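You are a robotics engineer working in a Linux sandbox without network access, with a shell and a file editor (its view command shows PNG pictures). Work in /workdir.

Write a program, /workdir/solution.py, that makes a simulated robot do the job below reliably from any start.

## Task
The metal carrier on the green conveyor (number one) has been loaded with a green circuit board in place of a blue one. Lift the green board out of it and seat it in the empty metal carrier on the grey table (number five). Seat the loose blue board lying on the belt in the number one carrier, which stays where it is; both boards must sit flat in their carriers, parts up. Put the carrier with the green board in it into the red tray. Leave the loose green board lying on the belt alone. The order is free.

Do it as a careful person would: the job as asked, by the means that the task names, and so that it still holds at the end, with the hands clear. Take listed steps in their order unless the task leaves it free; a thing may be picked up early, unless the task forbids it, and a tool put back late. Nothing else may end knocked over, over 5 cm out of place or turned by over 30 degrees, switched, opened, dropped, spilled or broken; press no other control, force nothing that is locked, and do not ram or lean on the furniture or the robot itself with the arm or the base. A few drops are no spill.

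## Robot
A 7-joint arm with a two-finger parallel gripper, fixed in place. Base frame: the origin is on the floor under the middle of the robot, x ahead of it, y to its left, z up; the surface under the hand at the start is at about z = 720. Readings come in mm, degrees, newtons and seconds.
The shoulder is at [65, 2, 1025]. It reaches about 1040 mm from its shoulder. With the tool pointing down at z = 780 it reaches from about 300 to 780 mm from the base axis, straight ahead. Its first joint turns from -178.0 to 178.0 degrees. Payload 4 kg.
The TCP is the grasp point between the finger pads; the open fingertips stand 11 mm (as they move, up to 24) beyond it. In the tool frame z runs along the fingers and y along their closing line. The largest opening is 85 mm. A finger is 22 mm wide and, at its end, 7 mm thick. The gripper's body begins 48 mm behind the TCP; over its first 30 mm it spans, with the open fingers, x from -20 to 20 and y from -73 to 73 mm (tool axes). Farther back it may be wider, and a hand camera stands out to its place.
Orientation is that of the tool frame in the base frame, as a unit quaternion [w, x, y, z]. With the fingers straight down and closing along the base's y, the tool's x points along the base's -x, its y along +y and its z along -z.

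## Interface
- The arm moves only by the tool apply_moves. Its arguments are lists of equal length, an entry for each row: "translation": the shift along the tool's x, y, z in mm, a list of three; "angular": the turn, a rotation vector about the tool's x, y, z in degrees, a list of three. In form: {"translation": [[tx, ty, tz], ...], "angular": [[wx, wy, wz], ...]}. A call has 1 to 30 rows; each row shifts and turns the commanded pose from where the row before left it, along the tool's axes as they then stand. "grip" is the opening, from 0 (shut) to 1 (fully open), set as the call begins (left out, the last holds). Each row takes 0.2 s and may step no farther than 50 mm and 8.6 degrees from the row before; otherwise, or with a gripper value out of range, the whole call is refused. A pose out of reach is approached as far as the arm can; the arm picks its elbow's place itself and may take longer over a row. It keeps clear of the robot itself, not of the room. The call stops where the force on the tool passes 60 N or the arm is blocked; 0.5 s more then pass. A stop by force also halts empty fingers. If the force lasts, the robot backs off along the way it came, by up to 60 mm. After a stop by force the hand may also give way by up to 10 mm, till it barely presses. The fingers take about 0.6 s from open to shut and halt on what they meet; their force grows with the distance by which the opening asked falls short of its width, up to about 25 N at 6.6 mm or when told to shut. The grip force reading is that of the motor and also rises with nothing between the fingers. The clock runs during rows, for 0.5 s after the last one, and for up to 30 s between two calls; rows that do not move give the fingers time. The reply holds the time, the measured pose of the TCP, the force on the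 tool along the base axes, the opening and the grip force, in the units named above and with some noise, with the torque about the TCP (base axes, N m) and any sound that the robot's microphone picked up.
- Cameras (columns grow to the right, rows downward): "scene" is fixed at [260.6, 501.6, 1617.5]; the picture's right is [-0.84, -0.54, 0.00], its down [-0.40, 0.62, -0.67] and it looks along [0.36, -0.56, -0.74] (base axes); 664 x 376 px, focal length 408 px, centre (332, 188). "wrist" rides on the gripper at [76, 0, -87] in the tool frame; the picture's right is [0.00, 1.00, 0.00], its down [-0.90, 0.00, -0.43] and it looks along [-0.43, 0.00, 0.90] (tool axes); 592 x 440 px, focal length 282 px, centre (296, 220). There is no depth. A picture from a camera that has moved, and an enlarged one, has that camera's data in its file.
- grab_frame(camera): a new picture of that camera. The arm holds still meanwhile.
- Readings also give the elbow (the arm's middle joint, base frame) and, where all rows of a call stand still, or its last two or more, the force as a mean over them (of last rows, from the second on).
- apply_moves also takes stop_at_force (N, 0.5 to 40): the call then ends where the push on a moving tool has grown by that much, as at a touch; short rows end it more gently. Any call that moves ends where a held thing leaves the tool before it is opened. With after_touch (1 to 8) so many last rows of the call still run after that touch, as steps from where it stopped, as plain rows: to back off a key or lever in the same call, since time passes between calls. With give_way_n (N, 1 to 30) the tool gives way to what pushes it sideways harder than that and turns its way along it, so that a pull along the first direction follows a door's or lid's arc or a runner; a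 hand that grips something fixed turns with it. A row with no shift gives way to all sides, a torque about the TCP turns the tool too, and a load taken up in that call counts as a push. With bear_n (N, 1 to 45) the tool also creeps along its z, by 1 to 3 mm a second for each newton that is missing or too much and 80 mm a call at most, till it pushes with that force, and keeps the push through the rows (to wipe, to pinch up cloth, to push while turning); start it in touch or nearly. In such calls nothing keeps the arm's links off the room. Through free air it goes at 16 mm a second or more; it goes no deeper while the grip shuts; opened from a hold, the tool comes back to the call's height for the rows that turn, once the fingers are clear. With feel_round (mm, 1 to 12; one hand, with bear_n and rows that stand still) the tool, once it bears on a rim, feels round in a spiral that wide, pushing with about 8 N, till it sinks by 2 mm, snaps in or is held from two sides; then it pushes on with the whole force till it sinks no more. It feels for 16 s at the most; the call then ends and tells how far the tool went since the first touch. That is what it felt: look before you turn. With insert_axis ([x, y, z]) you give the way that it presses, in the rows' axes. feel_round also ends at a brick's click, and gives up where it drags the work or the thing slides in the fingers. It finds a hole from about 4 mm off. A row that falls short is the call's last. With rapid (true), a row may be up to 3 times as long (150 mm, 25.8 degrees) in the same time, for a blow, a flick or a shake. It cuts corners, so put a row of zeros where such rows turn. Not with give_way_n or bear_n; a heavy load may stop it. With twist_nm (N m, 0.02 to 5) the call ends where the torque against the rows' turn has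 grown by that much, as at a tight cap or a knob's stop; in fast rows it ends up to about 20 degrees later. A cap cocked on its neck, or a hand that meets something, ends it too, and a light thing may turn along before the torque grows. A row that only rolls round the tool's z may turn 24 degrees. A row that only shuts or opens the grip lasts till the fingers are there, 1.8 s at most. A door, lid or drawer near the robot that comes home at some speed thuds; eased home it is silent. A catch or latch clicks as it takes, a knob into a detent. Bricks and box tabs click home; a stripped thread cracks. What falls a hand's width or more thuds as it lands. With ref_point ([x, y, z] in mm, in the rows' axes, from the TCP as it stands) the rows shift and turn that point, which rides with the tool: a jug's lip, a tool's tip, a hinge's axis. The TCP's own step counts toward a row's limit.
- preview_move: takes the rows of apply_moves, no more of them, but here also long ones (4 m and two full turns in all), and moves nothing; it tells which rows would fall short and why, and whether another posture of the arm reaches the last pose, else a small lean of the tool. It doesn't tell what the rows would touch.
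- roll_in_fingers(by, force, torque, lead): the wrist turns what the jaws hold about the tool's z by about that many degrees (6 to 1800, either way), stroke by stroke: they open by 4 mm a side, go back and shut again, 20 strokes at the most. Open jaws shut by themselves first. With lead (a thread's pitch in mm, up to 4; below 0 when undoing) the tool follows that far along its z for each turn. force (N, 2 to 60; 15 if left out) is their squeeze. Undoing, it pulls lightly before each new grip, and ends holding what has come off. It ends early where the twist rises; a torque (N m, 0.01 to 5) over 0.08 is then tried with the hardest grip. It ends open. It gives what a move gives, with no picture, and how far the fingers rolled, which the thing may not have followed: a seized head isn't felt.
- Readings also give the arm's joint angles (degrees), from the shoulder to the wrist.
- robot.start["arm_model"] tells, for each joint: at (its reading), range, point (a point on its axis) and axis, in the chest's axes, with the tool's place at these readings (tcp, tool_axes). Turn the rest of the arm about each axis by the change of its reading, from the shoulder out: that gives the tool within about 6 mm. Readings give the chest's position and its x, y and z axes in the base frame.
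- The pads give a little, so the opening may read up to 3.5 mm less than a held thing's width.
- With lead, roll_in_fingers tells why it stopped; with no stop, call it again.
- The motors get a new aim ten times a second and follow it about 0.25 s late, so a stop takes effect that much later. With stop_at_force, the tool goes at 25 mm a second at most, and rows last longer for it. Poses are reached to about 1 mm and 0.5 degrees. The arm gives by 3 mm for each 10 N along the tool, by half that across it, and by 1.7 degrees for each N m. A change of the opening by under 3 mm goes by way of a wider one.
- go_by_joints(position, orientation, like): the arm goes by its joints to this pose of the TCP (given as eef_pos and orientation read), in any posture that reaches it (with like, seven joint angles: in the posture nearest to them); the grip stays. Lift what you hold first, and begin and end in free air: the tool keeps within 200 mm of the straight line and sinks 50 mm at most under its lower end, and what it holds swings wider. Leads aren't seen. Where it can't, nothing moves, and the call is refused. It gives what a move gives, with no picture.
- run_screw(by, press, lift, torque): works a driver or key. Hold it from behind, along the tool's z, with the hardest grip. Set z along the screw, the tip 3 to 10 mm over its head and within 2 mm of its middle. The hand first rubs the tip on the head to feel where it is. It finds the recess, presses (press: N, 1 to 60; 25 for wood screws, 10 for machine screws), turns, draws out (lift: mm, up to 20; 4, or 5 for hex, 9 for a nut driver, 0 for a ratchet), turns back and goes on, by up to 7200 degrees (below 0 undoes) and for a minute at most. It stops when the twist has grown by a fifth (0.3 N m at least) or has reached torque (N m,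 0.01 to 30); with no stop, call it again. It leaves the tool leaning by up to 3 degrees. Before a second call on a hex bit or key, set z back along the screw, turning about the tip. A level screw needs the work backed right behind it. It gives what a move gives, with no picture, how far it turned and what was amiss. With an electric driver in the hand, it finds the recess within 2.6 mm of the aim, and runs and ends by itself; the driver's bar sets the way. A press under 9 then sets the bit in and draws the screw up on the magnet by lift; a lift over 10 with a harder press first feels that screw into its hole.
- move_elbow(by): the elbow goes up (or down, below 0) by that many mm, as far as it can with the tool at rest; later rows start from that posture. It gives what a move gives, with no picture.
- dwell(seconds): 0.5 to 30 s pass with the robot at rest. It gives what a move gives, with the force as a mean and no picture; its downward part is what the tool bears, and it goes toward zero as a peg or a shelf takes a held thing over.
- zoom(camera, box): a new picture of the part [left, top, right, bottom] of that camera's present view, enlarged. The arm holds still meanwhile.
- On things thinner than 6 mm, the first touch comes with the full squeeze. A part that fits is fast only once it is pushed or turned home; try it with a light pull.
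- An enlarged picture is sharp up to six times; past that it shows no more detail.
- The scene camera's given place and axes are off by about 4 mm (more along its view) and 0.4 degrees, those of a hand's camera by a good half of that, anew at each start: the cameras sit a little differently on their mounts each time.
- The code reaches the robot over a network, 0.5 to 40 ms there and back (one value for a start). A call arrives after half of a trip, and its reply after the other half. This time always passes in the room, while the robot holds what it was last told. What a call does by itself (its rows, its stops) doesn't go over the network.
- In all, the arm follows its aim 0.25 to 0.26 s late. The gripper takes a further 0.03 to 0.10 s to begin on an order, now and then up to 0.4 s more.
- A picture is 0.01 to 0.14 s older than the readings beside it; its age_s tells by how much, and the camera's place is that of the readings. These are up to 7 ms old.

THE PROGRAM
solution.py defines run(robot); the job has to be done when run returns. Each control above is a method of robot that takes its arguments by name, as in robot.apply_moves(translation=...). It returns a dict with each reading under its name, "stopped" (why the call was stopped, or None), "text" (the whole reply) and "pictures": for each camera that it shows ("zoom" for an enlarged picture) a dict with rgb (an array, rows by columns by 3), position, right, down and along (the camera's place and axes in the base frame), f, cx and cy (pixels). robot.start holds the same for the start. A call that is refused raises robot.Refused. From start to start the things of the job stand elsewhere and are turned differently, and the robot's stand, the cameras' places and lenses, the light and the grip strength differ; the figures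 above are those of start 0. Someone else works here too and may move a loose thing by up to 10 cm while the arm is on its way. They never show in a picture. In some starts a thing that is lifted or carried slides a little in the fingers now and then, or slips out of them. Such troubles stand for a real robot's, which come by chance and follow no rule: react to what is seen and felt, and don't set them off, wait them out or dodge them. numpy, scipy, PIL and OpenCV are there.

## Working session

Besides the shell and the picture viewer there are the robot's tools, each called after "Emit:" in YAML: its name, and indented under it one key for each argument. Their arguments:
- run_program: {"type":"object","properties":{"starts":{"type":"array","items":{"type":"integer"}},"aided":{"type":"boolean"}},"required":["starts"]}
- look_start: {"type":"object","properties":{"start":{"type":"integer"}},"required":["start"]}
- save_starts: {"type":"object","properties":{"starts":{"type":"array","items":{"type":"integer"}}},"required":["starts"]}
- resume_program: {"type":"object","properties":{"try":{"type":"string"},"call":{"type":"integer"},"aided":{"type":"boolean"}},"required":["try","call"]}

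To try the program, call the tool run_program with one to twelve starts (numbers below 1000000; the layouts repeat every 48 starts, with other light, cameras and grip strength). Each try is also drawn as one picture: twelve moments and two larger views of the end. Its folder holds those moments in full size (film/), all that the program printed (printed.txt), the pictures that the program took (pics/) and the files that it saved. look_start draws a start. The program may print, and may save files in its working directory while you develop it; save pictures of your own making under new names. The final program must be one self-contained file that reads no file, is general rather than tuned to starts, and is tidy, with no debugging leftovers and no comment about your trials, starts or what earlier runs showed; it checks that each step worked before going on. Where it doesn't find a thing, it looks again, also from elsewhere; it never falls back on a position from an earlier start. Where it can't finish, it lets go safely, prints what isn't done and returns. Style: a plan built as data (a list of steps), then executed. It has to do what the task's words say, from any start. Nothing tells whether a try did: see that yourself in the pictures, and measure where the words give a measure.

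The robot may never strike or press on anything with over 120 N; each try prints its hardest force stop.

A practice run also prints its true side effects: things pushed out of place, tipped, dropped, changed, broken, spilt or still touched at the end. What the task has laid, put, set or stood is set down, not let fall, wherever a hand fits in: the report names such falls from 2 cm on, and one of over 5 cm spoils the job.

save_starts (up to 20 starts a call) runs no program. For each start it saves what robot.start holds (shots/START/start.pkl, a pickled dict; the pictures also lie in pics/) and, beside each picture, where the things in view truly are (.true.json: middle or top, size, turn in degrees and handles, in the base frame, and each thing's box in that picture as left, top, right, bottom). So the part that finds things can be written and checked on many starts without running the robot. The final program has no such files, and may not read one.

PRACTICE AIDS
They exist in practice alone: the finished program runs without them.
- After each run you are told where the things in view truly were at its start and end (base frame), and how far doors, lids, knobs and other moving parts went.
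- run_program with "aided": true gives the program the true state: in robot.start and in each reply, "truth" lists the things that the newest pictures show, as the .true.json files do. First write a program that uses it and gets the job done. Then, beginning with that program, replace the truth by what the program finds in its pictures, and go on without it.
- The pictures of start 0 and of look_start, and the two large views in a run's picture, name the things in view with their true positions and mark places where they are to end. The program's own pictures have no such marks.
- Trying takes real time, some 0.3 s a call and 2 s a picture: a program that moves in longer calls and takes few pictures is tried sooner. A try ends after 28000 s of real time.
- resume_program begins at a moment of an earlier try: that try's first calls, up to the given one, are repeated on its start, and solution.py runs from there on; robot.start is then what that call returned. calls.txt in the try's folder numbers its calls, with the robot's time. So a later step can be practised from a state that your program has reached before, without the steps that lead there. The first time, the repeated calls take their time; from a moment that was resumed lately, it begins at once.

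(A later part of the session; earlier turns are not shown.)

```bash
cd /workdir && wc -l src/*.py && cat src/a_geo.py src/b_models.py src/c_cell.py
```

```text
   71 src/a_geo.py
   61 src/b_models.py
  135 src/c_cell.py
  170 src/d_vision.py
   49 src/e_marks.py
  111 src/f_arm.py
  134 src/g_layout.py
  368 src/h_job.py
  195 src/i_plan.py
   62 src/z_dev.py
 1356 total
import itertools
from collections import namedtuple
from functools import lru_cache

import cv2
import numpy as np
from scipy import fft
from scipy.optimize import least_squares
from scipy.spatial.transform import Rotation

# ---------------------------------------------------------------- poses (4 x 4, mm and degrees)


def shift(x=0.0, y=0.0, z=0.0):
    pose = np.eye(4)
    pose[:3, 3] = x, y, z
    return pose


def turn(x=0.0, y=0.0, z=0.0):
    pose = np.eye(4)
    pose[:3, :3] = cv2.Rodrigues(np.radians([x, y, z], dtype=float))[0]
    return pose


def flat(x, y, z, yaw):
    return shift(x, y, z) @ turn(z=yaw)


def inv(pose):
    return np.linalg.inv(pose)


def put(pose, points):
    return np.asarray(points, float) @ pose[:3, :3].T + pose[:3, 3]


def angle_of(vector):
    return np.degrees(np.arctan2(vector[1], vector[0]))


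def yaw_of(pose):
    return angle_of(pose[:2, 1]) - 90


def tilt_of(pose):
    return np.degrees(np.arccos(min(1.0, abs(pose[2, 2]))))


def wrap(angle, period=360):
    return (angle + period / 2) % period - period / 2


def twist(pose):
    return Rotation.from_matrix(pose[:3, :3]).as_rotvec(degrees=True)


def apart(a, b):
    return np.linalg.norm(a[:2, 3] - b[:2, 3])


def between(a, b, share):
    pose = a @ turn(*(share * twist(inv(a) @ b)))
    pose[:3, 3] = a[:3, 3] + share * (b[:3, 3] - a[:3, 3])
    return pose


def cuboid(x, y, z):
    return np.array(list(itertools.product(x, y, z)), float)


# ---------------------------------------------------------------- the parts
# A part's frame lies in the middle of its underside. An edge is a row of: a point, the normal
# towards the brighter side, and the direction from which the edge can be seen.

UP = np.array([0.0, 0.0, 1.0])
Model = namedtuple('Model', 'edges tone signed size period grain likely sure slack')


def rectangle(x, y, z, sx, sy, bright=1, facing=0, pitch=1.5, corner=0.4):
    rows = []
    for nx, ny, depth, length in (1, 0, sx, sy), (-1, 0, sx, sy), (0, 1, sy, sx), (0, -1, sy, sx):
        half, out = length / 2 - corner, np.array([nx, ny, 0.0])
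        for run in np.linspace(-half, half, max(2, round(2 * half / pitch))):
            point = (x, y, z) + out * depth / 2 + (ny * run, nx * run, 0)
            rows.append([*point, *(-bright * out), *(facing * out if facing else UP)])
    return np.array(rows)


def circle(x, y, z, diameter, bright=1, pitch=1.0):
    angles = np.linspace(0, 2 * np.pi, round(np.pi * diameter / pitch), endpoint=False)
    out = np.column_stack([np.cos(angles), np.sin(angles), 0 * angles])
    return np.hstack([(x, y, z) + out * diameter / 2, -bright * out, 0 * out + UP])


def mirrored(x, y):
    return list(itertools.product((-x, x), (-y, y)))


SOCKETS = ([(-23.5, y, 5.8, 9.65) for y in (-31, -19.45, -7.9, 3.6, 17.2, 30.5)]
           + [(24.5, y, 5.8, 22.15) for y in (-22, 1.55, 26)]
           + [(-9.5, 40.1, 9.65, 5.8), (1, 40.1, 9.65, 5.8), (-3, -40, 7.25, 5.8)])
CHIPS = [(6, 22, 3.9, 10.2), (-5, 13, 3.9, 6.2), (-15, 10, 3.9, 6.2), (9, 10.5, 3.9, 6.2)]
BOARD_EDGES = np.vstack(
    [rectangle(x, y, 11, sx, sy) for x, y, sx, sy in SOCKETS]
    + [rectangle(x, y, 11, sx - 1.6, sy - 1.6, -1) for x, y, sx, sy in SOCKETS]
    + [rectangle(x, y, 3.2, sx, sy, -1) for x, y, sx, sy in CHIPS]
    + [circle(x, y, 1.6, 5.4, pitch=0.6) for x, y in mirrored(27.5, 43.5)]
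    + [rectangle(1, -3, 3.2, 9.2, 9.2), circle(12, -37, 11, 13, -1)])
RIM_EDGES = np.vstack([rectangle(x, 0, 26, 2, 100, pitch=2) for x in (-33, 33)]
                      + [rectangle(0, y, 26, 12.8, 2, pitch=0.7) for y in (-49, 49)])
POST_EDGES = np.vstack([circle(x, y, 23, 8) for x, y in mirrored(27, 42)])
TRAY_EDGES = np.vstack([rectangle(0, 0, 34, 159.5, 119, facing=-1, pitch=3, corner=9),
                        rectangle(0, 0, 1, 159, 118, facing=1, pitch=3, corner=9)])

BOARD = Model(BOARD_EDGES, (1, 0, 0), True, (62, 94, 12), 360, grain=1.25, likely=0.15, sure=0.55, slack=0.2)
CARRIER = Model(np.vstack([RIM_EDGES, POST_EDGES]), (0.3, 0.4, 0.3), False, (68, 100, 26), 180,
                grain=1.6, likely=0.33, sure=0.7, slack=0.25)
RIM = CARRIER._replace(edges=RIM_EDGES)
TRAY = Model(TRAY_EDGES, (1, -0.5, -0.5), True, (160, 120, 35), 180, grain=2.5, likely=0.55, sure=0.85, slack=1.2)
PINS, PRINT, SEAT, POCKET, TRAY_FLOOR = 1.0, 2.4, 23.0, 3.0, 4.0


def outline(model):
    x, y, z = model.size
    return cuboid((-x / 2, x / 2), (-y / 2, y / 2), (0, z))


def underside(model):
    return outline(model)[::2]


# ---------------------------------------------------------------- the hand (tool frame) and the arm's reach

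SHOULDER, WRIST_BACK = np.array([60.0, 0.0, 1025.0]), 309.5
WIDEST, FINGER_HALF = 85.0, 11.0
EYE_TILT = 25.5


def fingertip(opening):
    """How far the fingertips stand beyond the TCP."""
    return np.sqrt(57.15 ** 2 - (opening / 2 - 5) ** 2) - 32.15


def finger_parts(opening):
    inner, tip = opening / 2, fingertip(opening)
    one = [np.vstack([cuboid((-11, 11), (inner, inner + 7), [tip]), cuboid((-11, 11), (inner, inner + 14), [tip - 38])]),
           cuboid((-13, 13), (inner, inner + 31), (tip - 52, tip - 36)),
           np.vstack([cuboid((-19, 19), (inner, inner + 14), [tip - 44]), cuboid((-19, 19), (7, 22), [-76])]),
           np.vstack([cuboid((-13, 13), (inner + 19, inner + 31), [tip - 44]), cuboid((-13, 13), (40, 70), [-80])])]
    palm = np.vstack([cuboid((-16, 16), (-22, 22), [-47]), cuboid((-16, 16), (-42, 42), [-78])])
    return one + [part * (1, -1, 1) for part in one] + [palm]


BODY_PARTS = [cuboid((-38, 38), (-42, 42), (-135, -98)), cuboid((-52, -29), (-17, 17), (-116, -78)),
              cuboid((64, 102), (-17, 17), (-112, -78)), cuboid((35, 78), (-46, 46), (-160, -135))]


def skin(parts, pitch=9.0):
    """Points over convex parts that are given by their corners."""
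    points = np.vstack([np.linspace(a, b, int(np.linalg.norm(a - b) / pitch) + 2)
                        for part in parts for a, b in itertools.combinations(part, 2)])
    return np.vstack([*parts, points[np.unique(points // pitch, axis=0, return_index=True)[1]]])


@lru_cache(maxsize=None)
def hand_points(opening):
    return skin(finger_parts(opening) + BODY_PARTS)


@lru_cache(maxsize=None)
def tip_points(opening):
    ends = cuboid((-FINGER_HALF, FINGER_HALF), (opening / 2, opening / 2 + 7), fingertip(opening) - np.array([0, 12]))
    return skin([ends, ends * (1, -1, 1)], 1.2)


def aimed(heading, lean):
    """Fingers down, leaning towards the heading, with the camera on that side."""
    return turn(z=heading) @ turn(y=-lean) @ turn(x=180)


def wrist_of(tool):
    return tool[:3, 3] - WRIST_BACK * tool[:3, 2] - SHOULDER


def heading_of(tool):
    return angle_of(tool[:2, 1]) + 90


def off_radial(tool):
    return wrap(heading_of(tool) - angle_of(wrist_of(tool)))


def within_reach(tool, near=310.0, far=727.0):
    """The pose, shifted on the level towards or away from the shoulder as far as the arm needs."""
    wrist = wrist_of(tool)
    out = np.hypot(*wrist[:2])
    fitting = np.clip(out, *np.sqrt(np.maximum(np.square([near, far]) - wrist[2] ** 2, 280 ** 2)))
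    return shift(*(wrist[:2] * (fitting / out - 1))) @ tool


def arm_ease(tool):
    """1 where the arm stands at ease, 0 at its limits, less beyond them."""
    stretch = np.linalg.norm(wrist_of(tool))
    return min(1.0, (725 - stretch) / 20, (stretch - 310) / 40, (125 - abs(off_radial(tool))) / 25)


# ---------------------------------------------------------------- the cell
# Its frame lies under the emergency stop, x towards the conveyor. A block is: x, y, its two sizes, yaw, top.

TABLE, BELT, YELLOW_LINE, STOP_CAP = 720.0, 850.0, -154.0, 803.0
ZONES = {TABLE: ((-400, 0), (-820, -50)), BELT: ((165, 335), (-850, 330))}
BANKS = {TABLE: (-330, -60), BELT: (200, 300)}
NEAR_CLAMP = [(123, -530, 66, 70, 45, 892), (157, -559, 38, 46, 0, 880), (145, -475, 48, 104, 0, 864),
              (120, -495, 24, 24, 0, 914), (148, -528, 24, 24, 0, 914)]
FAR_CLAMP = [(372, -228, 66, 70, 45, 892), (324, -202, 42, 46, 0, 880), (358, -273, 88, 96, 0, 864),
             (378, -244, 75, 26, -42, 914), (375, -138, 54, 78, 0, 877)]
FURNITURE = ([(4.5, -459, 8, 750, 0, 822), (-45, 169, 204, 446, 0, 793), (0, 0, 48, 48, 0, 815),
              (27, -850, 45, 50, 0, 1400), (-190, -875, 410, 60, 0, 1100),
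              (98, -100, 78, 1500, 0, 897), (146, -100, 20, 1500, 0, 854), (400, -100, 112, 1500, 0, 854)]
             + [(x, y + along, *rest) for along in (0, 500) for x, y, *rest in NEAR_CLAMP]
             + [(x, y + along, *rest) for along in (0, -500) for x, y, *rest in FAR_CLAMP])
CARRIER_PARTS = ([(x, 0, 2, 100, 0, SEAT + POCKET) for x in (-33, 33)]
                 + [(0, y, 13, 2, 0, SEAT + POCKET) for y in (-49, 49)]
                 + [(x, y, 8, 8, 0, SEAT) for x, y in mirrored(27, 42)])
LOW_AIR = [(-200, -100, 400, 1500, 0, TABLE + 25), (250, -100, 190, 1500, 0, BELT + 5)]


def blocks_at(pose, blocks):
    blocks = np.array(blocks, float)
    blocks[:, :2] = put(pose, blocks[:, :3] * (1, 1, 0))[:, :2]
    blocks[:, 4] += yaw_of(pose)
    blocks[:, 5] += pose[2, 3]
    return blocks


def solid(model):
    x, y, z = model.size
    if model is TRAY:
        return ([(side * (x / 2 - 2), 0, 4, y, 0, z) for side in (-1, 1)]
                + [(0, side * (y / 2 - 2), x, 4, 0, z) for side in (-1, 1)])
    return [(0, 0, x, y, 0, z)]


def gaps(points, block):
    """How far the points lie outside a block, along each of its axes."""
    x, y, sx, sy, yaw, top = block
    local = ((points[:, 0] - x) + 1j * (points[:, 1] - y)) * np.exp(-1j * np.radians(yaw))
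    return np.array([abs(local.real) - sx / 2, abs(local.imag) - sy / 2, points[:, 2] - top])


def clearance(points, blocks, enough):
    """The least distance from the points to the blocks, counted up to what is enough."""
    least = enough
    for block in blocks:
        low = points[points[:, 2] < block[-1] + least]
        if len(low):
            least = min(least, np.sqrt((np.maximum(gaps(low, block), 0) ** 2).sum(0).min()))
    return least


def sinking(points, blocks):
    """How far the points have to rise to be out of the blocks."""
    outside = np.hstack([gaps(points, block) for block in blocks])
    return np.max(-outside[2, (outside[:2] < 0.7).all(0)], initial=0)
```

```bash
cd /workdir && cat src/d_vision.py src/e_marks.py
```

```text
# ---------------------------------------------------------------- seeing


class View:
    """A picture, its camera, and what the hand and its load hide of it."""

    def __init__(self, picture, mount=np.eye(4), screens=()):
        self.rgb = np.ascontiguousarray(picture['rgb'], np.uint8)
        self.given = np.eye(4)
        self.given[:3] = np.column_stack([picture[k] for k in ('right', 'down', 'along', 'position')])
        self.pose = self.given @ mount
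        self.f, self.centre = picture['f'], np.array([picture['cx'], picture['cy']]) - 0.5
        self.free = np.zeros(self.rgb.shape[:2], np.float32)
        self.free[2:-2, 2:-2] = 1
        self.hide(screens)

    def hide(self, screens):
        for corners in screens:
            cv2.fillConvexPoly(self.free, cv2.convexHull(self.project(corners).astype(np.int32)), 0)

    def project(self, points, camera=None):
        local = put(inv(self.pose if camera is None else camera), points)
        return self.centre + self.f * local[..., :2] / np.maximum(local[..., 2:], 5)

    def ground(self, pixels, z):
        rays = np.insert((np.asarray(pixels) - self.centre) / self.f, 2, 1, axis=-1) @ self.pose[:3, :3].T
        return self.pose[:3, 3] + rays * (z - self.pose[2, 3]) / rays[..., 2:]

    def scale(self, pose):
        return self.f / max(50.0, (inv(self.pose) @ pose)[2, 3])

    def tone(self, model, blur):
        return cv2.GaussianBlur(self.rgb @ np.float32(model.tone), (0, 0), blur)

    def sample(self, image, pixels):
        where = np.float32(pixels).reshape(len(pixels), -1, 2)
        return cv2.remap(image, where, None, cv2.INTER_LINEAR).reshape(pixels.shape[:-1] + image.shape[2:])

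    def shows(self, points):
        return self.sample(self.free, self.project(points)) > 0.99

    def facing(self, model, pose):
        eye = put(inv(pose), self.pose[:3, 3])
        return model.edges[((eye - model.edges[:, :3]) * model.edges[:, 6:]).sum(1) > 0]


def sweep(view, model, guess, reach, swing, grain, allowed=None):
    """Match the model's edges to the picture within reach and swing of a guess; the best poses first."""
    size = fft.next_fast_len(int(2 * (reach + np.hypot(*model.size[:2]) / 2) / grain) + 4)
    axis = (np.arange(size) - size // 2) * grain
    plane = np.dstack([*np.meshgrid(axis, axis), np.zeros((size, size))])
    image = view.tone(model, max(0.4, 0.5 * grain * view.scale(guess)))
    order = 1 if model.signed else 2
    layers = {}
    for z in np.unique(model.edges[:, 2]):
        pixels = view.project(put(guess, plane + z * UP))
        gy, gx = np.gradient(cv2.GaussianBlur(view.sample(image, pixels), (0, 0), 0.7))
        clear = cv2.erode(view.sample(view.free, pixels), np.ones((3, 3))) > 0.99
        layers[z] = fft.fft2(clear * ((gx + 1j * gy) / np.sqrt(gx ** 2 + gy ** 2 + 9)) ** order)
    best, yaws = np.full((size, size), -1.0), np.zeros((size, size))
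    count = int(np.ceil(min(swing, model.period / 2) / (2.2 * grain)))
    for yaw in np.linspace(-1, 1, 2 * count + 1) * min(swing, model.period / 2):
        edges, spin, total = view.facing(model, guess @ turn(z=yaw)), np.exp(1j * np.radians(yaw)), 0
        for z in np.unique(edges[:, 2]):
            layer = edges[edges[:, 2] == z]
            spots = (layer[:, 0] + 1j * layer[:, 1]) * spin / grain
            stamp = np.zeros((size, size), np.complex64)
            np.add.at(stamp, (np.rint(spots.imag).astype(int), np.rint(spots.real).astype(int)),
                      ((layer[:, 3] + 1j * layer[:, 4]) * spin) ** order)
            total = total + layers[z] * fft.fft2(stamp).conj()
        score = fft.ifft2(total).real / len(edges)
        yaws[score > best] = yaw
        best = np.maximum(best, score)
    best[np.abs(plane).max(-1) > reach] = -1
    if allowed:
        best[~allowed(put(guess, plane))] = -1
    found = []
    while len(found) < 3 and best.max() > 0:
        row, column = np.unravel_index(best.argmax(), best.shape)
        found.append((best[row, column], guess @ flat(axis[column], axis[row], 0, yaws[row, column])))
        best[np.hypot(*np.meshgrid(axis - axis[column], axis - axis[row])) < 50] = -1
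    return found


Trace = namedtuple('Trace', 'points pixels normals weights')


def trace(view, model, pose, span):
    """For each edge point in sight, the picture's edge within a span (mm) across it."""
    edges = view.facing(model, pose)
    edges = edges[view.shows(put(pose, edges[:, :3]))]
    if len(edges) < 20:
        return None
    points, normals = edges[:, :3], edges[:, 3:6]
    pixels = view.project(put(pose, points))
    along = view.project(put(pose, points + np.cross(normals, UP))) - pixels
    across = along[:, ::-1] * (1, -1) / np.linalg.norm(along, axis=1, keepdims=True)
    wide = max(1.2, span * view.scale(pose))
    steps = np.arange(-round(2 * wide) - 2, round(2 * wide) + 3) / 2
    lines = pixels[:, None] + steps[:, None] * across[:, None]
    image = view.tone(model, 0.7)
    slope = view.sample(image, lines + across[:, None] / 2) - view.sample(image, lines - across[:, None] / 2)
    slope = slope if model.signed else np.abs(slope)
    left, middle, right = slope[:, :-2], slope[:, 1:-1], slope[:, 2:]
    merit = np.sqrt(np.maximum(middle, 0)) * ((middle >= left) & (middle > right)) * np.exp(-(steps[1:-1] / wide) ** 2)
    peak = np.arange(len(points)), merit.argmax(1)
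    left, middle, right = left[peak], middle[peak], right[peak]
    offset = steps[1:-1][peak[1]] + np.clip((right - left) / np.maximum(2 * middle - left - right, 1e-6), -1, 1) / 4
    weights = (merit[peak] > 0) * middle ** 2 / (middle ** 2 + 16)
    return Trace(points, pixels + offset[:, None] * across, across, weights)


def misfit(view, traced, pose, camera=None):
    return ((view.project(put(pose, traced.points), camera) - traced.pixels) * traced.normals).sum(1)


def nudge(values):
    x, y, yaw, z, roll, pitch = np.pad(values, (0, 6 - len(values)))
    return shift(x, y, z) @ turn(roll, pitch, yaw)


def fit(view, model, pose, freedom=3, spans=(1.5, 1.0, 0.6, 0.5)):
    """Settle a pose on the picture's edges. Gives the share of them that agree, and the pose."""
    for span in spans:
        traced = trace(view, model, pose, span)
        if traced is None:
            return 0.0, pose
        tight = max(0.4, 0.3 * span * view.scale(pose))
        step = least_squares(lambda v: np.r_[traced.weights * misfit(view, traced, pose @ nudge(v)), 0.3 * v],
                             np.zeros(freedom), loss='cauchy', f_scale=tight, max_nfev=8).x
        pose = pose @ nudge(step)
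    close = np.abs(misfit(view, traced, pose)) < max(0.6, model.slack * view.scale(pose))
    return float(np.mean(close * traced.weights)), pose


def locate(view, model, guess, reach=14, swing=9):
    """Match finely near a guess, then fit. Gives the share of edges that agree, and the pose."""
    found = sweep(view, model, guess, reach, swing, 0.45 * model.grain)
    if not found:
        return 0.0, guess
    return fit(view, model, found[0][1], 3, (5, 3, 3)) if model is TRAY else fit(view, model, found[0][1], 6)


def landmarks(view):
    spots, marks = cv2.SIFT_create(contrastThreshold=0.02).detectAndCompute(view.rgb[..., 0].copy(), np.uint8(view.free))
    return np.reshape([spot.pt for spot in spots], (-1, 2)), marks


def locate_by_print(view, earlier, earlier_pose):
    """Like locate, for a board at any turn and tilt, by the small parts that an earlier view showed on it."""
    (before, old), (now, new) = landmarks(earlier), landmarks(view)
    if min(len(before), len(now)) < 20:
        return 0.0, earlier_pose
    on_board = put(inv(earlier_pose), earlier.ground(before, earlier_pose[2, 3] + PRINT)) * (1, 1, 0)
    pairs = [(best.queryIdx, best.trainIdx) for best, second in cv2.BFMatcher().knnMatch(old, new, 2)
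             if best.distance < 0.8 * second.distance and (np.abs(on_board[best.queryIdx, :2]) < (20, 46)).all()]
    if len(pairs) < 12:
        return 0.0, earlier_pose
    points, pixels = on_board[[a for a, _ in pairs]], now[[b for _, b in pairs]]
    agree = cv2.findHomography(points[:, :2], pixels, cv2.RANSAC, 3.0)[1].ravel() > 0
    if agree.sum() < 10:
        return 0.0, earlier_pose
    _, turns, shifts, _ = cv2.solvePnPGeneric(points[agree], (pixels[agree] - view.centre) / view.f, np.eye(3), None,
                                              flags=cv2.SOLVEPNP_IPPE)
    poses = [view.pose @ shift(*place.ravel()) @ turn(*np.degrees(spin.ravel())) @ shift(z=-PRINT)
             for spin, place in zip(turns, shifts)]
    fits = [fit(view, BOARD, pose, 6, (2.5, 1.5, 1.0, 0.6, 0.5)) for pose in poses if pose[2, 2] > 0.3]
    return max(fits, key=lambda result: result[0], default=(0.0, earlier_pose))


def colours(view):
    hue, saturation, value = cv2.cvtColor(view.rgb, cv2.COLOR_RGB2HSV).transpose(2, 0, 1)
    vivid = (saturation > 95) & (value > 60) & (view.free > 0)
    return vivid & (hue > 17) & (hue < 34), vivid & ((hue < 9) | (hue > 171))


def find_yellow_line(view):
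    """A frame that is turned like the cell's and lies right but for its place along the line."""
    points = view.ground(np.argwhere(colours(view)[0])[:, ::-1], TABLE)[:, :2]
    points = points[np.linalg.norm(points, axis=1) < 1000]
    if len(points) < 100:
        return None

    def on_line(angle):
        offsets = points @ (np.cos(angle), np.sin(angle))
        counts, limits = np.histogram(offsets, np.arange(-1000, 1000, 4))
        return np.abs(offsets - limits[np.convolve(counts, np.ones(3), 'same').argmax()] - 2) < 8

    points = points[max(map(on_line, np.radians(np.arange(0, 180, 0.5))), key=np.sum)]
    middle = points.mean(0)
    along, across = np.linalg.svd(points - middle, full_matrices=False)[2]
    if np.ptp(points @ along) < 250:
        return None
    return flat(*middle, 0, angle_of(across * np.sign(across @ middle))) @ shift(-YELLOW_LINE)


def find_cell(view, line):
    """The cell's frame, from the red cap with a yellow collar that stands beside the line."""
    yellow, red = colours(view)
    count, labels, stats, centres = cv2.connectedComponentsWithStats(np.uint8(red))
    for index in range(1, count):
        spot = view.ground(centres[index], STOP_CAP)
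        x, y, _ = put(inv(line), spot)
        area = stats[index, cv2.CC_STAT_AREA] / view.scale(shift(*spot)) ** 2
        if abs(x) < 25 and 900 < area < 2800:
            around = cv2.dilate(np.uint8(labels == index), np.ones((7, 7))) > 0
            if (around & yellow).sum() > 15 and view.free[around].all():
                return line @ shift(0, y)
    return None


def colour_of(view, board):
    """'blue' or 'green', by the bare strips of a board."""
    spots = cuboid(np.linspace(-17, 17, 18), np.linspace(-45, 45, 46), [1.6])
    spots = put(board, spots)
    _, green, blue = view.sample(np.float32(view.rgb), view.project(spots))[view.shows(spots)].T
    return 'blue' if np.percentile(blue - green, 80) > np.percentile(green - blue, 80) else 'green'
```

```bash
cd /workdir && cat src/f_arm.py src/g_layout.py
```

```text
# ---------------------------------------------------------------- moving


    """The step did not work, and may be tried anew."""


class Lost(Exception):
    """The step cannot be done."""


def raised(pose, height):
    return shift(z=height) @ pose


def leg(start, goal, pace, reach=True):
    """Poses from start to goal, easing in and out. The hand turns by way of its outward heading."""
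    swing = off_radial(goal) - off_radial(start) + wrap(angle_of(wrist_of(goal)) - angle_of(wrist_of(start)))
    if abs(swing) > 270:
        swing = wrap(swing)
    unswung = goal.copy()
    unswung[:3, :3] = (turn(z=-swing) @ goal)[:3, :3]
    turning = np.hypot(swing, np.linalg.norm(twist(inv(start) @ unswung)))
    rows = int(np.ceil(1.57 * max(np.linalg.norm((goal - start)[:3, 3]) / pace, turning / min(7.5, 2 + pace / 5))))
    poses = []
    for share in (1 - np.cos(np.linspace(0, np.pi, rows + 1)[1:])) / 2:
        pose = between(start, unswung, share)
        pose[:3, :3] = (turn(z=share * swing) @ pose)[:3, :3]
        poses.append(within_reach(pose) if reach else pose)
    return poses


class Arm:
    """The robot's controls, in poses of the base frame. tool is the measured pose, aim the commanded one."""

    def __init__(self, robot):
        self.robot = robot
        self.note(robot.start)
        self.aim = self.tool

    def note(self, reply):
        self.tool = shift(*reply['eef_pos'])
        self.tool[:3, :3] = Rotation.from_quat(np.roll(reply['orientation'], -1)).as_matrix()
        self.opening, self.stopped = reply['grip_width'], reply['stopped']

    def follow(self, poses, **options):
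        """A row to each pose in turn, till something stops the arm."""
        self.stopped = None
        while poses and not self.stopped:
            last, rows = self.aim, []
            while poses and len(rows) < 30:
                row = inv(last) @ poses[0]
                excess = max(np.linalg.norm(row[:3, 3]) / 48, np.linalg.norm(twist(row)) / 8.3)
                if excess > 1:
                    row = between(np.eye(4), row, 1 / np.ceil(excess))
                else:
                    poses = poses[1:]
                rows.append(row)
                last = last @ row
            self.note(self.robot.apply_moves(translation=[row[:3, 3].tolist() for row in rows],
                                             angular=[twist(row).tolist() for row in rows], **options))
            miss = np.linalg.norm((self.tool - last)[:3, 3])
            self.aim = self.tool if self.stopped or miss > 2.5 else between(last, self.tool, 0.3)
            if not self.stopped and miss > 25:
                self.stopped = 'the arm fell short'

    def grip(self, opening):
        self.note(self.robot.apply_moves(translation=[[0, 0, 0]] * 3, angular=[[0, 0, 0]] * 3,
                                         grip=float(np.clip(opening / WIDEST, 0, 1))))

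    def swing_to(self, tool):
        """Go by the joints, into the posture with the elbow up and a little to the left."""
        like = [35 + angle_of(tool[:2, 3]), 20, 60, 90, -20, 80, 20]
        orientation = np.roll(Rotation.from_matrix(tool[:3, :3]).as_quat(), 1)
        self.note(self.robot.go_by_joints(position=tool[:3, 3].tolist(), orientation=orientation.tolist(),
                                          like=[float(angle) for angle in like]))
        self.aim = self.tool


# ---------------------------------------------------------------- ways to hold the parts

Grip = namedtuple('Grip', 'tool width merit')
SPREAD, SLACK = 14, 8


def pinch(x, y, z, heading, lean, width, merit):
    """A grip about a point of a part, with the fingertips' lowest edge at the point's height."""
    sine, cosine = np.sin(np.radians(lean)), np.cos(np.radians(lean))
    ahead = FINGER_HALF * cosine - 3 if lean > 15 else 0
    place = flat(x, y, z + FINGER_HALF * sine, heading) @ shift(ahead)
    return Grip(place @ aimed(0, lean) @ shift(z=-fingertip(width)), width, merit)


BY_ROWS = [pinch(0.5, y, 1.5, heading, lean, 54, 1 - abs(y) / 70 - abs(lean - 25) / 100)
           for heading in (-90, 90) for lean in range(20, 50, 5) for y in (0, -11, 11, -21, 21)]
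BY_END = [pinch(-4.2, 40.1, 3.4, heading, lean, 6, 0.8 - abs(lean - 25) / 100)
          for heading in (0, 180) for lean in range(25, 55, 5)]
BY_ONE_ROW = [pinch(x, y, 3.4, heading, lean, 6, 0.6 - abs(lean - 25) / 100)
              for heading in (-90, 90) for lean in (25, 35, 45)
              for x, y in ((24.5, -18), (24.5, 1.5), (24.5, 26), (-23.5, -19.5), (-23.5, 3.6), (-23.5, 30.5))]
BY_ROW_ENDS = [pinch(x, y, 2.0, heading, lean, width, 0.5 - abs(lean - 30) / 100)
               for x, y, width, heading, lean in ((-24.5, -0.2, 71, 0, 30), (-22.5, -0.2, 71, 0, 35), (-21, -0.2, 71, 0, 45),
                                                  (26, 2, 70, 180, 40), (24.5, 2, 70, 180, 45), (24, 2, 70, 180, 50),
                                                  (27, 2, 70, 0, 30), (-24, -0.2, 71, 180, 30))]
ANY_BOARD_GRIP = BY_ROWS + BY_END + BY_ONE_ROW + BY_ROW_ENDS
BY_WALLS = [pinch(0, y, 6, heading, lean, 68, 1 - abs(y) / 50 - lean / 150)
            for heading in (-90, 90) for lean in (0, 12, 25) for y in (0, -15, 15, -28, 28)]
BY_ONE_WALL = [pinch(x, y, 8, heading, lean, 2, 0.5 - abs(y) / 150 - lean / 150)
               for heading in (-90, 90) for lean in (0, 25) for x in (-33, 33) for y in (0, -18, 18)]




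# ---------------------------------------------------------------- where the things lie, and the room they leave

Thing = namedtuple('Thing', 'label model colour surfaces rests')
THINGS = {'one': Thing('carrier one', CARRIER, None, (BELT,), (0.0,)),
          'five': Thing('carrier five', CARRIER, None, (TABLE,), (0.0,)),
          'tray': Thing('the red tray', TRAY, None, (TABLE,), (0.0,)),
          'green': Thing('the green board', BOARD, 'green', (TABLE, BELT), (PINS, SEAT)),
          'blue': Thing('the blue board', BOARD, 'blue', (BELT, TABLE), (PINS, SEAT)),
          'spare': Thing('the loose green board', BOARD, 'green', (BELT,), (PINS,))}
DUE = {'five': 'green', 'one': 'blue'}
SPOTS = {TABLE: ((-150, -125, -100), range(-700, -120, 25)), BELT: ((215, 235, 255, 275), range(-600, 250, 25))}

Target = namedtuple('Target', 'pose merit')
Goal = namedtuple('Goal', 'targets into outlook', defaults=(None, None))
Choice = namedtuple('Choice', 'score grip target')


def margin(points, blocks):
    """1 where the points are well clear of the blocks, 0 where they all but touch."""
    return max(0.0, clearance(points, blocks, 12) - 2) / 10


class Layout:
    """The cell's frame, the poses of the things in it, and poses of the hand that have given trouble."""

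    def __init__(self, cell, poses, shunned=()):
        self.cell, self.poses, self.shunned = cell, poses, list(shunned)

    def surface_under(self, pose):
        return BELT if (inv(self.cell) @ pose)[0, 3] > 70 else TABLE

    def to_bank(self, pose, surface):
        """The shift across the cell that brings a pose well over a surface."""
        x = (inv(self.cell) @ pose)[0, 3]
        return shift(*(self.cell[:3, 0] * (np.clip(x, *BANKS[surface]) - x)))

    def in_tray(self, pose):
        return 'tray' in self.poses and (np.abs((inv(self.poses['tray']) @ pose)[:2, 3]) < (70, 50)).all()

    def rest_under(self, name, pose):
        """The level at which the thing would lie flat, at or near this pose."""
        floor = self.surface_under(pose) + TRAY_FLOOR * (name != 'tray' and self.in_tray(pose))
        return min((floor + rest for rest in THINGS[name].rests), key=lambda level: abs(level - pose[2, 3]))

    def lies_flat(self, name, pose, within=1.4):
        return np.abs(put(pose, underside(THINGS[name].model))[:, 2] - self.rest_under(name, pose)).max() < within

    def stack(self, name):
        """The thing, with the board or carrier that lies right on or under it."""
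        pose = self.poses[name]
        return [other for other, there in self.poses.items()
                if other != 'tray' and apart(there, pose) < 40 and abs(there[2, 3] - pose[2, 3]) < 35]

    def blocks(self, *skip):
        things = [blocks_at(pose, solid(THINGS[name].model)) for name, pose in self.poses.items() if name not in skip]
        return np.vstack([blocks_at(self.cell, FURNITURE), *things])

    def ease(self, tool, opening, blocks):
        """From 0 to 1, how much room arm and hand have in a pose."""
        arm = arm_ease(tool)
        if arm <= 0:
            return 0.0
        hand = put(tool, hand_points(round(opening)))
        troubles = sum(apart(tool, other) < 25 and np.linalg.norm(twist(inv(tool) @ other)) < 13
                       for other in self.shunned)
        above_floor = np.clip((hand[:, 2].min() - self.surface_under(tool)) / 2, 0, 1)
        return arm * margin(hand, blocks) * above_floor * 0.75 ** troubles

    def takes(self, name, grips):
        """The grips, each as deep as a carrier under the thing allows, and rated for its room and its bite."""
        pose, blocks, rated = self.poses[name], self.blocks(*self.stack(name)), []
        bed = [block for other in self.stack(name) if other != name and other in DUE
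               for block in blocks_at(self.poses[other], CARRIER_PARTS)]
        for tool, width, merit in grips:
            tips = put(tool, np.vstack([tip_points(width + gap) for gap in (0, SPREAD / 2, SPREAD)]))
            rise = sinking(put(pose, tips), bed) if bed else 0
            bite = THINGS[name].model.size[2] - tips[:, 2].min() - rise
            tool = shift(z=rise) @ tool
            merit *= np.clip((bite - 5) / 3, 0, 1) * self.ease(pose @ tool, width + SPREAD, blocks)
            rated.append(Grip(tool, width, merit))
        return rated

    def choose(self, name, grips, goal):
        """The grip and target that leave most room, also for what is to follow."""
        model, grips = THINGS[name].model, sorted(grips, key=lambda grip: -grip.merit)
        blocks = self.blocks(goal.into, *(self.stack(name) if model is CARRIER else [name]))
        shape, best = skin([outline(model)]), Choice(0.0, None, None)
        for target in sorted(goal.targets, key=lambda target: -target.merit):
            if grips[0].merit * target.merit <= best.score:
                break
            merit, here = target.merit * margin(put(target.pose, shape), blocks), best
            for grip in grips:
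                if grip.merit * merit <= here.score:
                    break
                score = grip.merit * merit * self.ease(target.pose @ grip.tool, grip.width + SLACK, blocks)
                if score > here.score:
                    here = Choice(score, grip, target.pose)
            if goal.outlook and here is not best:
                outlook = goal.outlook(Layout(self.cell, {**self.poses, name: target.pose}, self.shunned), name)
                here = here._replace(score=here.score * outlook)
            if here.score > best.score:
                best = here
        return best

    def seats(self, board):
        carrier = next(carrier for carrier in DUE if DUE[carrier] == board)
        return Goal([Target(self.poses[carrier] @ flat(0, 0, SEAT, yaw), 1.0) for yaw in (0, 180)], carrier)

    def tray_places(self, _):
        lengthwise = itertools.product((0, -10, 10), (0, -4, 4), (90, 80, 100, 70, 110))
        crosswise = itertools.product((0, -12, 12, -22, 22), [0], [0])
        return Goal([Target(self.poses['tray'] @ flat(x, y, TRAY_FLOOR, yaw + flip),
                            1 - (abs(x) + abs(y) + abs(yaw - 90) / 5) / 200)
                     for x, y, yaw in (*lengthwise, *crosswise) for flip in (0, 180)])

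    def free_spots(self, name):
        """Places on the surface under a thing, the nearer and the less turned the better."""
        thing, pose = THINGS[name], self.poses[name]
        surface = self.surface_under(pose) if thing.model is BOARD else TABLE
        spots = [self.cell @ flat(x, y, surface + thing.rests[0], yaw)
                 for x, y, yaw in itertools.product(*SPOTS[surface], range(0, 360, 15))]
        return Goal([Target(spot, np.exp(-(apart(spot, pose) + abs(wrap(yaw_of(spot) - yaw_of(pose)))) / 900))
                     for spot in spots if apart(spot, pose) < 280 and not self.in_tray(spot)])

    def handy_spots(self, name):
        return self.free_spots(name)._replace(outlook=Layout.handiness)

    def handiness(self, name):
        """From 0 to 1, how well a board can be seated from where it lies, or a carrier be loaded and lifted."""
        if name in DUE:
            return self.handiness(DUE[name]) * max(grip.merit for grip in self.takes(name, BY_WALLS))
        return self.choose(name, self.takes(name, BY_ROWS), self.seats(name)).score
```

```bash
cd /workdir && cat src/h_job.py
```

```text
# ---------------------------------------------------------------- the robot at work

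STATIONS = {TABLE: [(-45, -400), (-45, -200), (-45, -600), (-140, -300), (-140, -550)],
            BELT: [(190, -450), (190, -100), (190, 150), (150, -280), (190, -620)]}
STATION_HEIGHT, STATION_LEAN = {TABLE: 1110.0, BELT: 1160.0}, {TABLE: 5.0, BELT: EYE_TILT}
AGREED, HANDY = 0.55, 0.4


class Mover:
    """Moves the hand and its load about the cell."""

    def __init__(self, robot):
        self.robot, self.arm = robot, Arm(robot)
        self.poses = {}
        self.layout = Layout(None, self.poses)
        self.loaded, self.astray = set(), set()
        self.held, self.grip = None, None
        self.cramped, self.inspected = False, False

    def face(self, name):
        """What a thing is known by in a picture: a loaded carrier by its board."""
        return DUE[name] if name in self.loaded else name

    def note(self, name, pose):
        self.poses[name] = pose
        for carrier in self.loaded:
            if name == carrier:
                self.poses[DUE[carrier]] = pose @ shift(z=SEAT)
            elif name == DUE[carrier]:
                self.poses[carrier] = pose @ shift(z=-SEAT)

    def load(self):
        """The corners of each thing that the hand holds, in the tool frame."""
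        return [put(inv(self.arm.tool) @ self.poses[name], outline(THINGS[name].model))
                for name in {self.held, self.face(self.held)} if name]

    def body(self):
        hand = hand_points(round(min(self.arm.opening, WIDEST)))
        return np.vstack([hand, skin(self.load())]) if self.held else hand

    def obstacles(self):
        return np.vstack([self.layout.blocks(self.held, self.face(self.held)), blocks_at(self.layout.cell, LOW_AIR)])

    def run_through(self, poses, **options):
        """Follow the poses. Tells whether a touch ended a guarded move; any other stop ends the step."""
        self.inspected = False
        self.arm.follow(poses, **options)
        if self.held:
            self.note(self.held, self.arm.tool @ inv(self.grip.tool))
            if 'left the tool' in (self.arm.stopped or '') or self.arm.opening < self.grip.width - 6:
                self.dropped()
        if self.arm.stopped and not options:
            self.layout.shunned.append(poses[-1])
            self.cramped = True
            raise Again(self.arm.stopped)
        return bool(self.arm.stopped)

    def dropped(self):
        name, pose, self.held = self.held, self.poses[self.held], None
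        self.astray.add(name)
        self.note(name, flat(*pose[:2, 3], self.layout.surface_under(pose) + THINGS[name].rests[0], yaw_of(pose)))
        self.back_up(30)
        self.arm.grip(WIDEST)
        raise Again(f'{THINGS[name].label} slipped out of the fingers')

    def corners(self, start, goal):
        """The ends, over the start and over the goal, of the lowest free way between them."""
        body, blocks, routes = self.body(), self.obstacles(), []
        for height in min(start[2, 3], goal[2, 3]) + np.arange(0, 380, 10):
            corners = [raised(pose, max(0, height - pose[2, 3])) for pose in (start, goal)]
            way = [within_reach(corners[0])] + leg(*corners, 35)
            routes.append((min(clearance(put(pose, body), blocks, 18) for pose in way), -height, corners))
            if routes[-1][0] >= 18:
                break
        room, _, corners = max(routes, key=lambda route: route[:2])
        if room < 2:
            raise Again('no free way for the hand')
        return corners

    def go(self, goal):
        """Up, across and down to the goal. A load goes straight over the gap between belt and table."""
        stops, surface = [self.arm.aim], self.layout.surface_under(goal)
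        if self.held and surface != self.layout.surface_under(self.arm.aim):
            stops += self.corners(stops[0], self.layout.to_bank(self.poses[self.held], surface) @ stops[0])
        stops += [*self.corners(stops[-1], goal), goal]
        self.run_through([pose for a, b in zip(stops, stops[1:]) for pose in leg(a, b, 35)] + [within_reach(goal)])

    def settle(self, goal, within):
        """Short, guarded moves till the hand stands within a tolerance of the goal. False at a touch."""
        for _ in range(5):
            if self.run_through(leg(self.arm.aim, goal, 5, reach=False) or [goal], stop_at_force=5):
                return False
            if np.abs((self.arm.tool - goal)[:3, 3]).max() < within:
                break
        return True

    def feel_down(self, goal, pace):
        self.run_through(leg(self.arm.aim, goal, pace, reach=False), stop_at_force=3)

    def back_up(self, height, pace=6):
        self.run_through(leg(self.arm.aim, raised(self.arm.aim, height), pace, reach=False))

    def let_go(self, opening):
        self.held = None
        self.arm.grip(opening)
        self.back_up(35)


class Looker(Mover):
    """Finds and measures the things with the hand camera."""

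    def __init__(self, robot):
        super().__init__(robot)
        self.lens = robot.start['pictures']['wrist']
        self.eye = inv(self.arm.tool) @ View(self.lens).pose
        self.mount, self.calibrated = np.eye(4), False
        self.view, self.portraits = self.preview(self.arm.tool), {}

    def screens(self, tool, load=True):
        return [put(tool, part) for part in finger_parts(self.arm.opening) + (self.load() if load else [])]

    def preview(self, tool):
        """The camera as it would stand with the hand in a pose, to tell what it would show."""
        place = zip(('right', 'down', 'along', 'position'), (tool @ self.eye)[:3].T)
        return View({**self.lens, **dict(place)}, self.mount, self.screens(tool))

    def look(self, model=None, pose=None, border=18, load=True):
        """A new picture, enlarged on a part if one is given; the load is masked in it unless it is the subject."""
        if model is None:
            picture = self.robot.grab_frame(camera='wrist')['pictures']['wrist']
        else:
            sight = self.preview(self.arm.tool)
            pixels, size = sight.project(put(pose, outline(model))), np.array(sight.rgb.shape[1::-1])
            half = size / 2 * np.clip(((np.ptp(pixels, axis=0) + 2 * border * sight.scale(pose)) / size).max(), 1 / 6, 1)
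            middle = np.clip((pixels.min(0) + pixels.max(0)) / 2, half, size - half)
            box = [int(round(limit)) for limit in (*(middle - half), *(middle + half))]
            picture = self.robot.zoom(camera='wrist', box=box)['pictures']['zoom']
        self.view = View(picture, self.mount, self.screens(self.arm.tool, load))
        return self.view

    def vantage(self, name, like):
        """A free pose, turned like the given one, that shows most of a thing and keeps a load low over a surface."""
        points = put(self.poses[name], THINGS[name].model.edges[::3, :3])
        sight, body, blocks, options = self.preview(like), self.body(), self.obstacles(), []
        sides = (0, -20, 20, -32, 32) if self.held else [0]
        for distance, ahead, aside in itertools.product((190, 240, 300, 380), (0, 12, 22, 28), sides):
            offset = points.mean(0) - put(sight.pose @ turn(ahead, aside), (0, 0, distance))
            tool = within_reach(shift(*offset) @ like, 340, 715)
            merit = (sight.shows(put(like @ inv(tool), points)).mean() - distance / 1500 - np.hypot(ahead, aside) / 300
                     + clearance(put(tool, body), blocks, 18) / 9)
            if self.held:
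                overhang = self.layout.to_bank(tool @ inv(self.grip.tool), self.layout.surface_under(self.poses[name]))
                merit -= apart(overhang, shift()) / 40 + tool[2, 3] / 600 + apart(tool, self.arm.tool) / 2000
            options.append((merit, tool))
        return max(options, key=lambda option: option[0])[1]

    def overhead(self, name):
        """A turn of the hand in which the camera looks straight down on a thing."""
        near = apart(self.arm.tool, self.poses[name]) < 60
        return aimed(heading_of(self.arm.tool) if near else angle_of(self.poses[name][:3, 3] - SHOULDER), EYE_TILT)

    def recognise(self, name, guess, least=AGREED):
        """Where the last picture shows the thing at or near a guess, or None."""
        thing = THINGS[name]
        agreed, pose = locate(self.view, thing.model, guess)
        if agreed < least and name in self.portraits:
            agreed, pose = locate_by_print(self.view, *self.portraits[name])
        return pose if agreed >= least and (not thing.colour or colour_of(self.view, pose) == thing.colour) else None

    def confirm(self, name, guess, least=AGREED):
        """Look closely for a thing near a guess, and note its pose if it is there."""
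        model = THINGS[name].model
        self.look(model, guess)
        pose = self.recognise(name, guess, least)
        if pose is None or self.mistaken(name, pose):
            return False
        if self.layout.lies_flat(name, pose, 1.4 if self.calibrated else 9):
            place = self.view.ground(self.view.project(pose[:3, 3]), self.layout.rest_under(name, pose))
            pose = fit(self.view, model, flat(*place, yaw_of(pose)), 3, (2.4 * model.slack,))[1]
            if model is BOARD and self.view.shows(put(pose, underside(BOARD))).all():
                self.portraits[name] = self.view, pose
        self.note(name, pose)
        return True

    def mistaken(self, name, pose):
        """Whether a green board that was seen is the other one."""
        if name == 'spare':
            return pose[2, 3] > BELT + SEAT / 2
        if name != 'green' or self.layout.surface_under(pose) == TABLE:
            return False
        if 'green' not in self.poses:
            return pose[2, 3] < BELT + SEAT / 2
        return apart(pose, self.poses['green']) > min(200, apart(pose, self.poses.get('spare', shift())))

    def scan(self, names, surface):
        """Look for things on a surface in one wide picture. Gives the names of those that were found."""
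        view, (xs, ys), found = self.look(), ZONES[surface], []

        def allowed(points):
            x, y, _ = np.moveaxis(put(inv(self.layout.cell), points), -1, 0)
            return (x > xs[0]) & (x < xs[1]) & (y > ys[0]) & (y < ys[1])

        for name in names:
            thing, options = THINGS[name], []
            for rest in thing.rests:
                middle = flat(*view.ground(view.centre * (1, 0.7), surface + rest), 0)
                options += sweep(view, thing.model, middle, 350, 180, thing.model.grain, allowed)
            guesses = [pose for score, pose in sorted(options, key=lambda option: -option[0])
                       if score > thing.model.likely and not self.mistaken(name, pose)
                       and (not thing.colour or colour_of(view, pose) == thing.colour)]
            if any(self.confirm(name, guess) for guess in guesses[:3]):
                found.append(name)
        return found

    def search(self, names, surface, also=()):
        """Go from station to station till the things are found. Gives the names of those that were not."""
        for x, y in STATIONS[surface]:
            if names:
                like = self.arm.tool if self.held else aimed(yaw_of(self.layout.cell), STATION_LEAN[surface])
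                offset = put(self.layout.cell, (x, y, STATION_HEIGHT[surface])) - (like @ self.eye)[:3, 3]
                self.go(within_reach(shift(*offset) @ like, 340, 715))
                found = self.scan([*names, *also], surface)
                names, also = ([name for name in group if name not in found] for group in (names, also))
        return names

    def find(self, name, like=None):
        """Measure a thing anew from close by; if it is not where it was, look round, then everywhere."""
        name = self.face(name)
        thing, last = THINGS[name], self.layout.surface_under(self.poses[name])
        self.go(self.vantage(name, self.overhead(name) if like is None else like))
        if self.confirm(name, self.poses[name], thing.model.sure):
            return
        self.go(within_reach(raised(self.arm.aim, 80), 340, 715))
        surfaces = sorted(thing.surfaces, key=lambda surface: surface != last)
        around = [shift(x, y) @ self.poses[name] for x, y in itertools.product((0, -75, 75), repeat=2)]
        if not (self.scan([name], surfaces[0]) or thing.colour and any(self.confirm(name, spot) for spot in around)
                or any(not self.search([name], surface) for surface in surfaces)):
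            raise Lost(f'{thing.label} is nowhere to be seen')
        self.go(self.vantage(name, self.overhead(name) if like is None else like))
        if not self.confirm(name, self.poses[name]):
            raise Again(f'{thing.label} cannot be made out')

    def revisit(self, name, like):
        """Measure a thing anew; if it has moved, the step has to be planned anew."""
        planned = self.poses[name]
        self.find(name, like)
        change = inv(planned) @ self.poses[name]
        if np.linalg.norm(change[:3, 3]) > 5 or np.linalg.norm(twist(change)) > 4:
            raise Again(f'{THINGS[name].label} has moved')

    def regard_load(self, border=18):
        """Measure how the held thing sits in the fingers. Tells whether it was seen."""
        name = self.face(self.held)
        self.look(THINGS[name].model, self.poses[name], border, load=False)
        for sag, pitch in itertools.product((0, 6), (0, -7, 7, -14, 14)):
            guess = raised(self.arm.tool @ turn(y=pitch) @ inv(self.arm.tool) @ self.poses[name], -sag)
            pose = self.recognise(name, guess)
            if pose is not None:
                self.note(name, pose)
                self.grip = self.grip._replace(tool=inv(self.poses[self.held]) @ self.arm.tool)
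                return True
        return False

    def check_seat(self, carrier):
        """Look whether the board lies on the carrier's posts, inside its rim."""
        board = DUE[carrier]
        self.loaded.discard(carrier)
        self.find(board)
        pose = self.poses[board]
        level = self.layout.lies_flat(carrier, pose @ shift(z=-SEAT))
        agreed, rim = fit(self.view, RIM, pose @ shift(z=-SEAT), 3 if level else 6)
        inside = (np.abs(put(inv(rim) @ pose, underside(BOARD)) - SEAT * UP) < (32.8, 48.8, 1.6)).all()
        if inside and agreed > (0.35 if level else RIM.sure):
            self.loaded.add(carrier)
            self.note(board, pose)
        return carrier in self.loaded


class Handler(Looker):
    """Picks things up and sets them down. A goal is a method of Layout that lists a thing's targets."""

    def pick(self, name, grip):
        self.arm.grip(WIDEST)
        self.revisit(name, self.poses[name] @ grip.tool)
        self.arm.grip(grip.width + SPREAD)
        near, grasp = (self.poses[name] @ shift(z=height) @ grip.tool for height in (14, 0))
        self.go(raised(near, 22))
        if not (self.settle(near, 1.5) and self.settle(grasp, 0.7)):
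            self.layout.shunned.append(grasp)
            self.back_up(35)
            raise Again(f'the fingers met something on their way to {THINGS[name].label}')
        self.arm.grip(0)
        if not max(0.3, grip.width - 4) < self.arm.opening < grip.width + 2.5:
            self.layout.shunned.append(grasp)
            self.let_go(grip.width + SPREAD)
            raise Again(f'the fingers did not close on {THINGS[name].label}')
        self.loaded = {carrier for carrier in self.loaded if DUE[carrier] != name}
        self.held, self.grip = name, Grip(inv(self.poses[name]) @ self.arm.tool, self.arm.opening, 1.0)
        self.back_up(10, 2.5)

    def take(self, name, grips, goal, least=0.0):
        """Have the thing in the hand, by a grip that suits the goal. False if there is no such grip."""
        if self.held not in (None, name):
            self.park()
        if not self.held:
            choice = self.layout.choose(name, self.layout.takes(name, grips), goal(self.layout, name))
            if choice.score <= least:
                return False
            self.pick(name, choice.grip)
        return True

    def aim(self, goal):
        """The best target for the thing as it is held; with none, the thing is put aside."""
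        name = self.held
        choice = self.layout.choose(name, [self.grip], goal(self.layout, name))
        if choice.grip:
            return choice.target
        if goal is Layout.free_spots:
            raise Lost(f'no place to set {THINGS[name].label} down')
        self.park()
        raise Again(f'{THINGS[name].label} cannot be brought to its place by this grip')

    def set_down(self, target):
        self.go(raised(target @ self.grip.tool, 45))
        self.regard_load()
        goal = target @ self.grip.tool
        if self.settle(raised(goal, 40), 2.5) and self.settle(raised(goal, 10), 1.5):
            self.feel_down(raised(goal, -8), 1.5)
        if self.arm.tool[2, 3] > goal[2, 3] + 12:
            self.layout.shunned.append(goal)
            self.back_up(45)
            raise Again('something is in the way')
        self.note(self.held, shift(*(self.arm.tool - goal)[:2, 3]) @ target)
        self.let_go(self.grip.width + SLACK)

    def park(self):
        self.set_down(self.aim(Layout.free_spots))

    def insert(self, carrier):
        """Line the held board up with the carrier, both seen in one picture, and lower it inside the rim."""
        board, place = self.held, inv(self.poses[carrier]) @ self.aim(Layout.seats)

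        def over(height):
            return raised(self.poses[carrier] @ place @ self.grip.tool, height)

        self.go(over(25))
        if not self.regard_load():
            self.park()
            raise Again(f'{THINGS[board].label} cannot be made out in the fingers')
        for tries_left in reversed(range(5)):
            self.settle(over(6), 1.2)
            if not self.regard_load(12):
                break
            self.view.hide([put(self.poses[board], outline(BOARD) * (1, 1, 0.14))])
            agreed, rim = fit(self.view, RIM, self.poses[carrier])
            if agreed < 0.45:
                break
            self.note(carrier, rim)
            self.settle(over(5), 0.8)
            self.feel_down(over(-3), 0.8)
            tips = put(self.grip.tool, tip_points(round(self.grip.width)))[:, 2].min()
            sunk = over(POCKET)[2, 3] - self.arm.tool[2, 3]
            if sunk > (min(tips, POCKET) / 2 if tries_left else -1):
                return self.let_go(self.grip.width + SPREAD)
        self.back_up(30)
        raise Again(f'{THINGS[board].label} does not go into {THINGS[carrier].label}')
```

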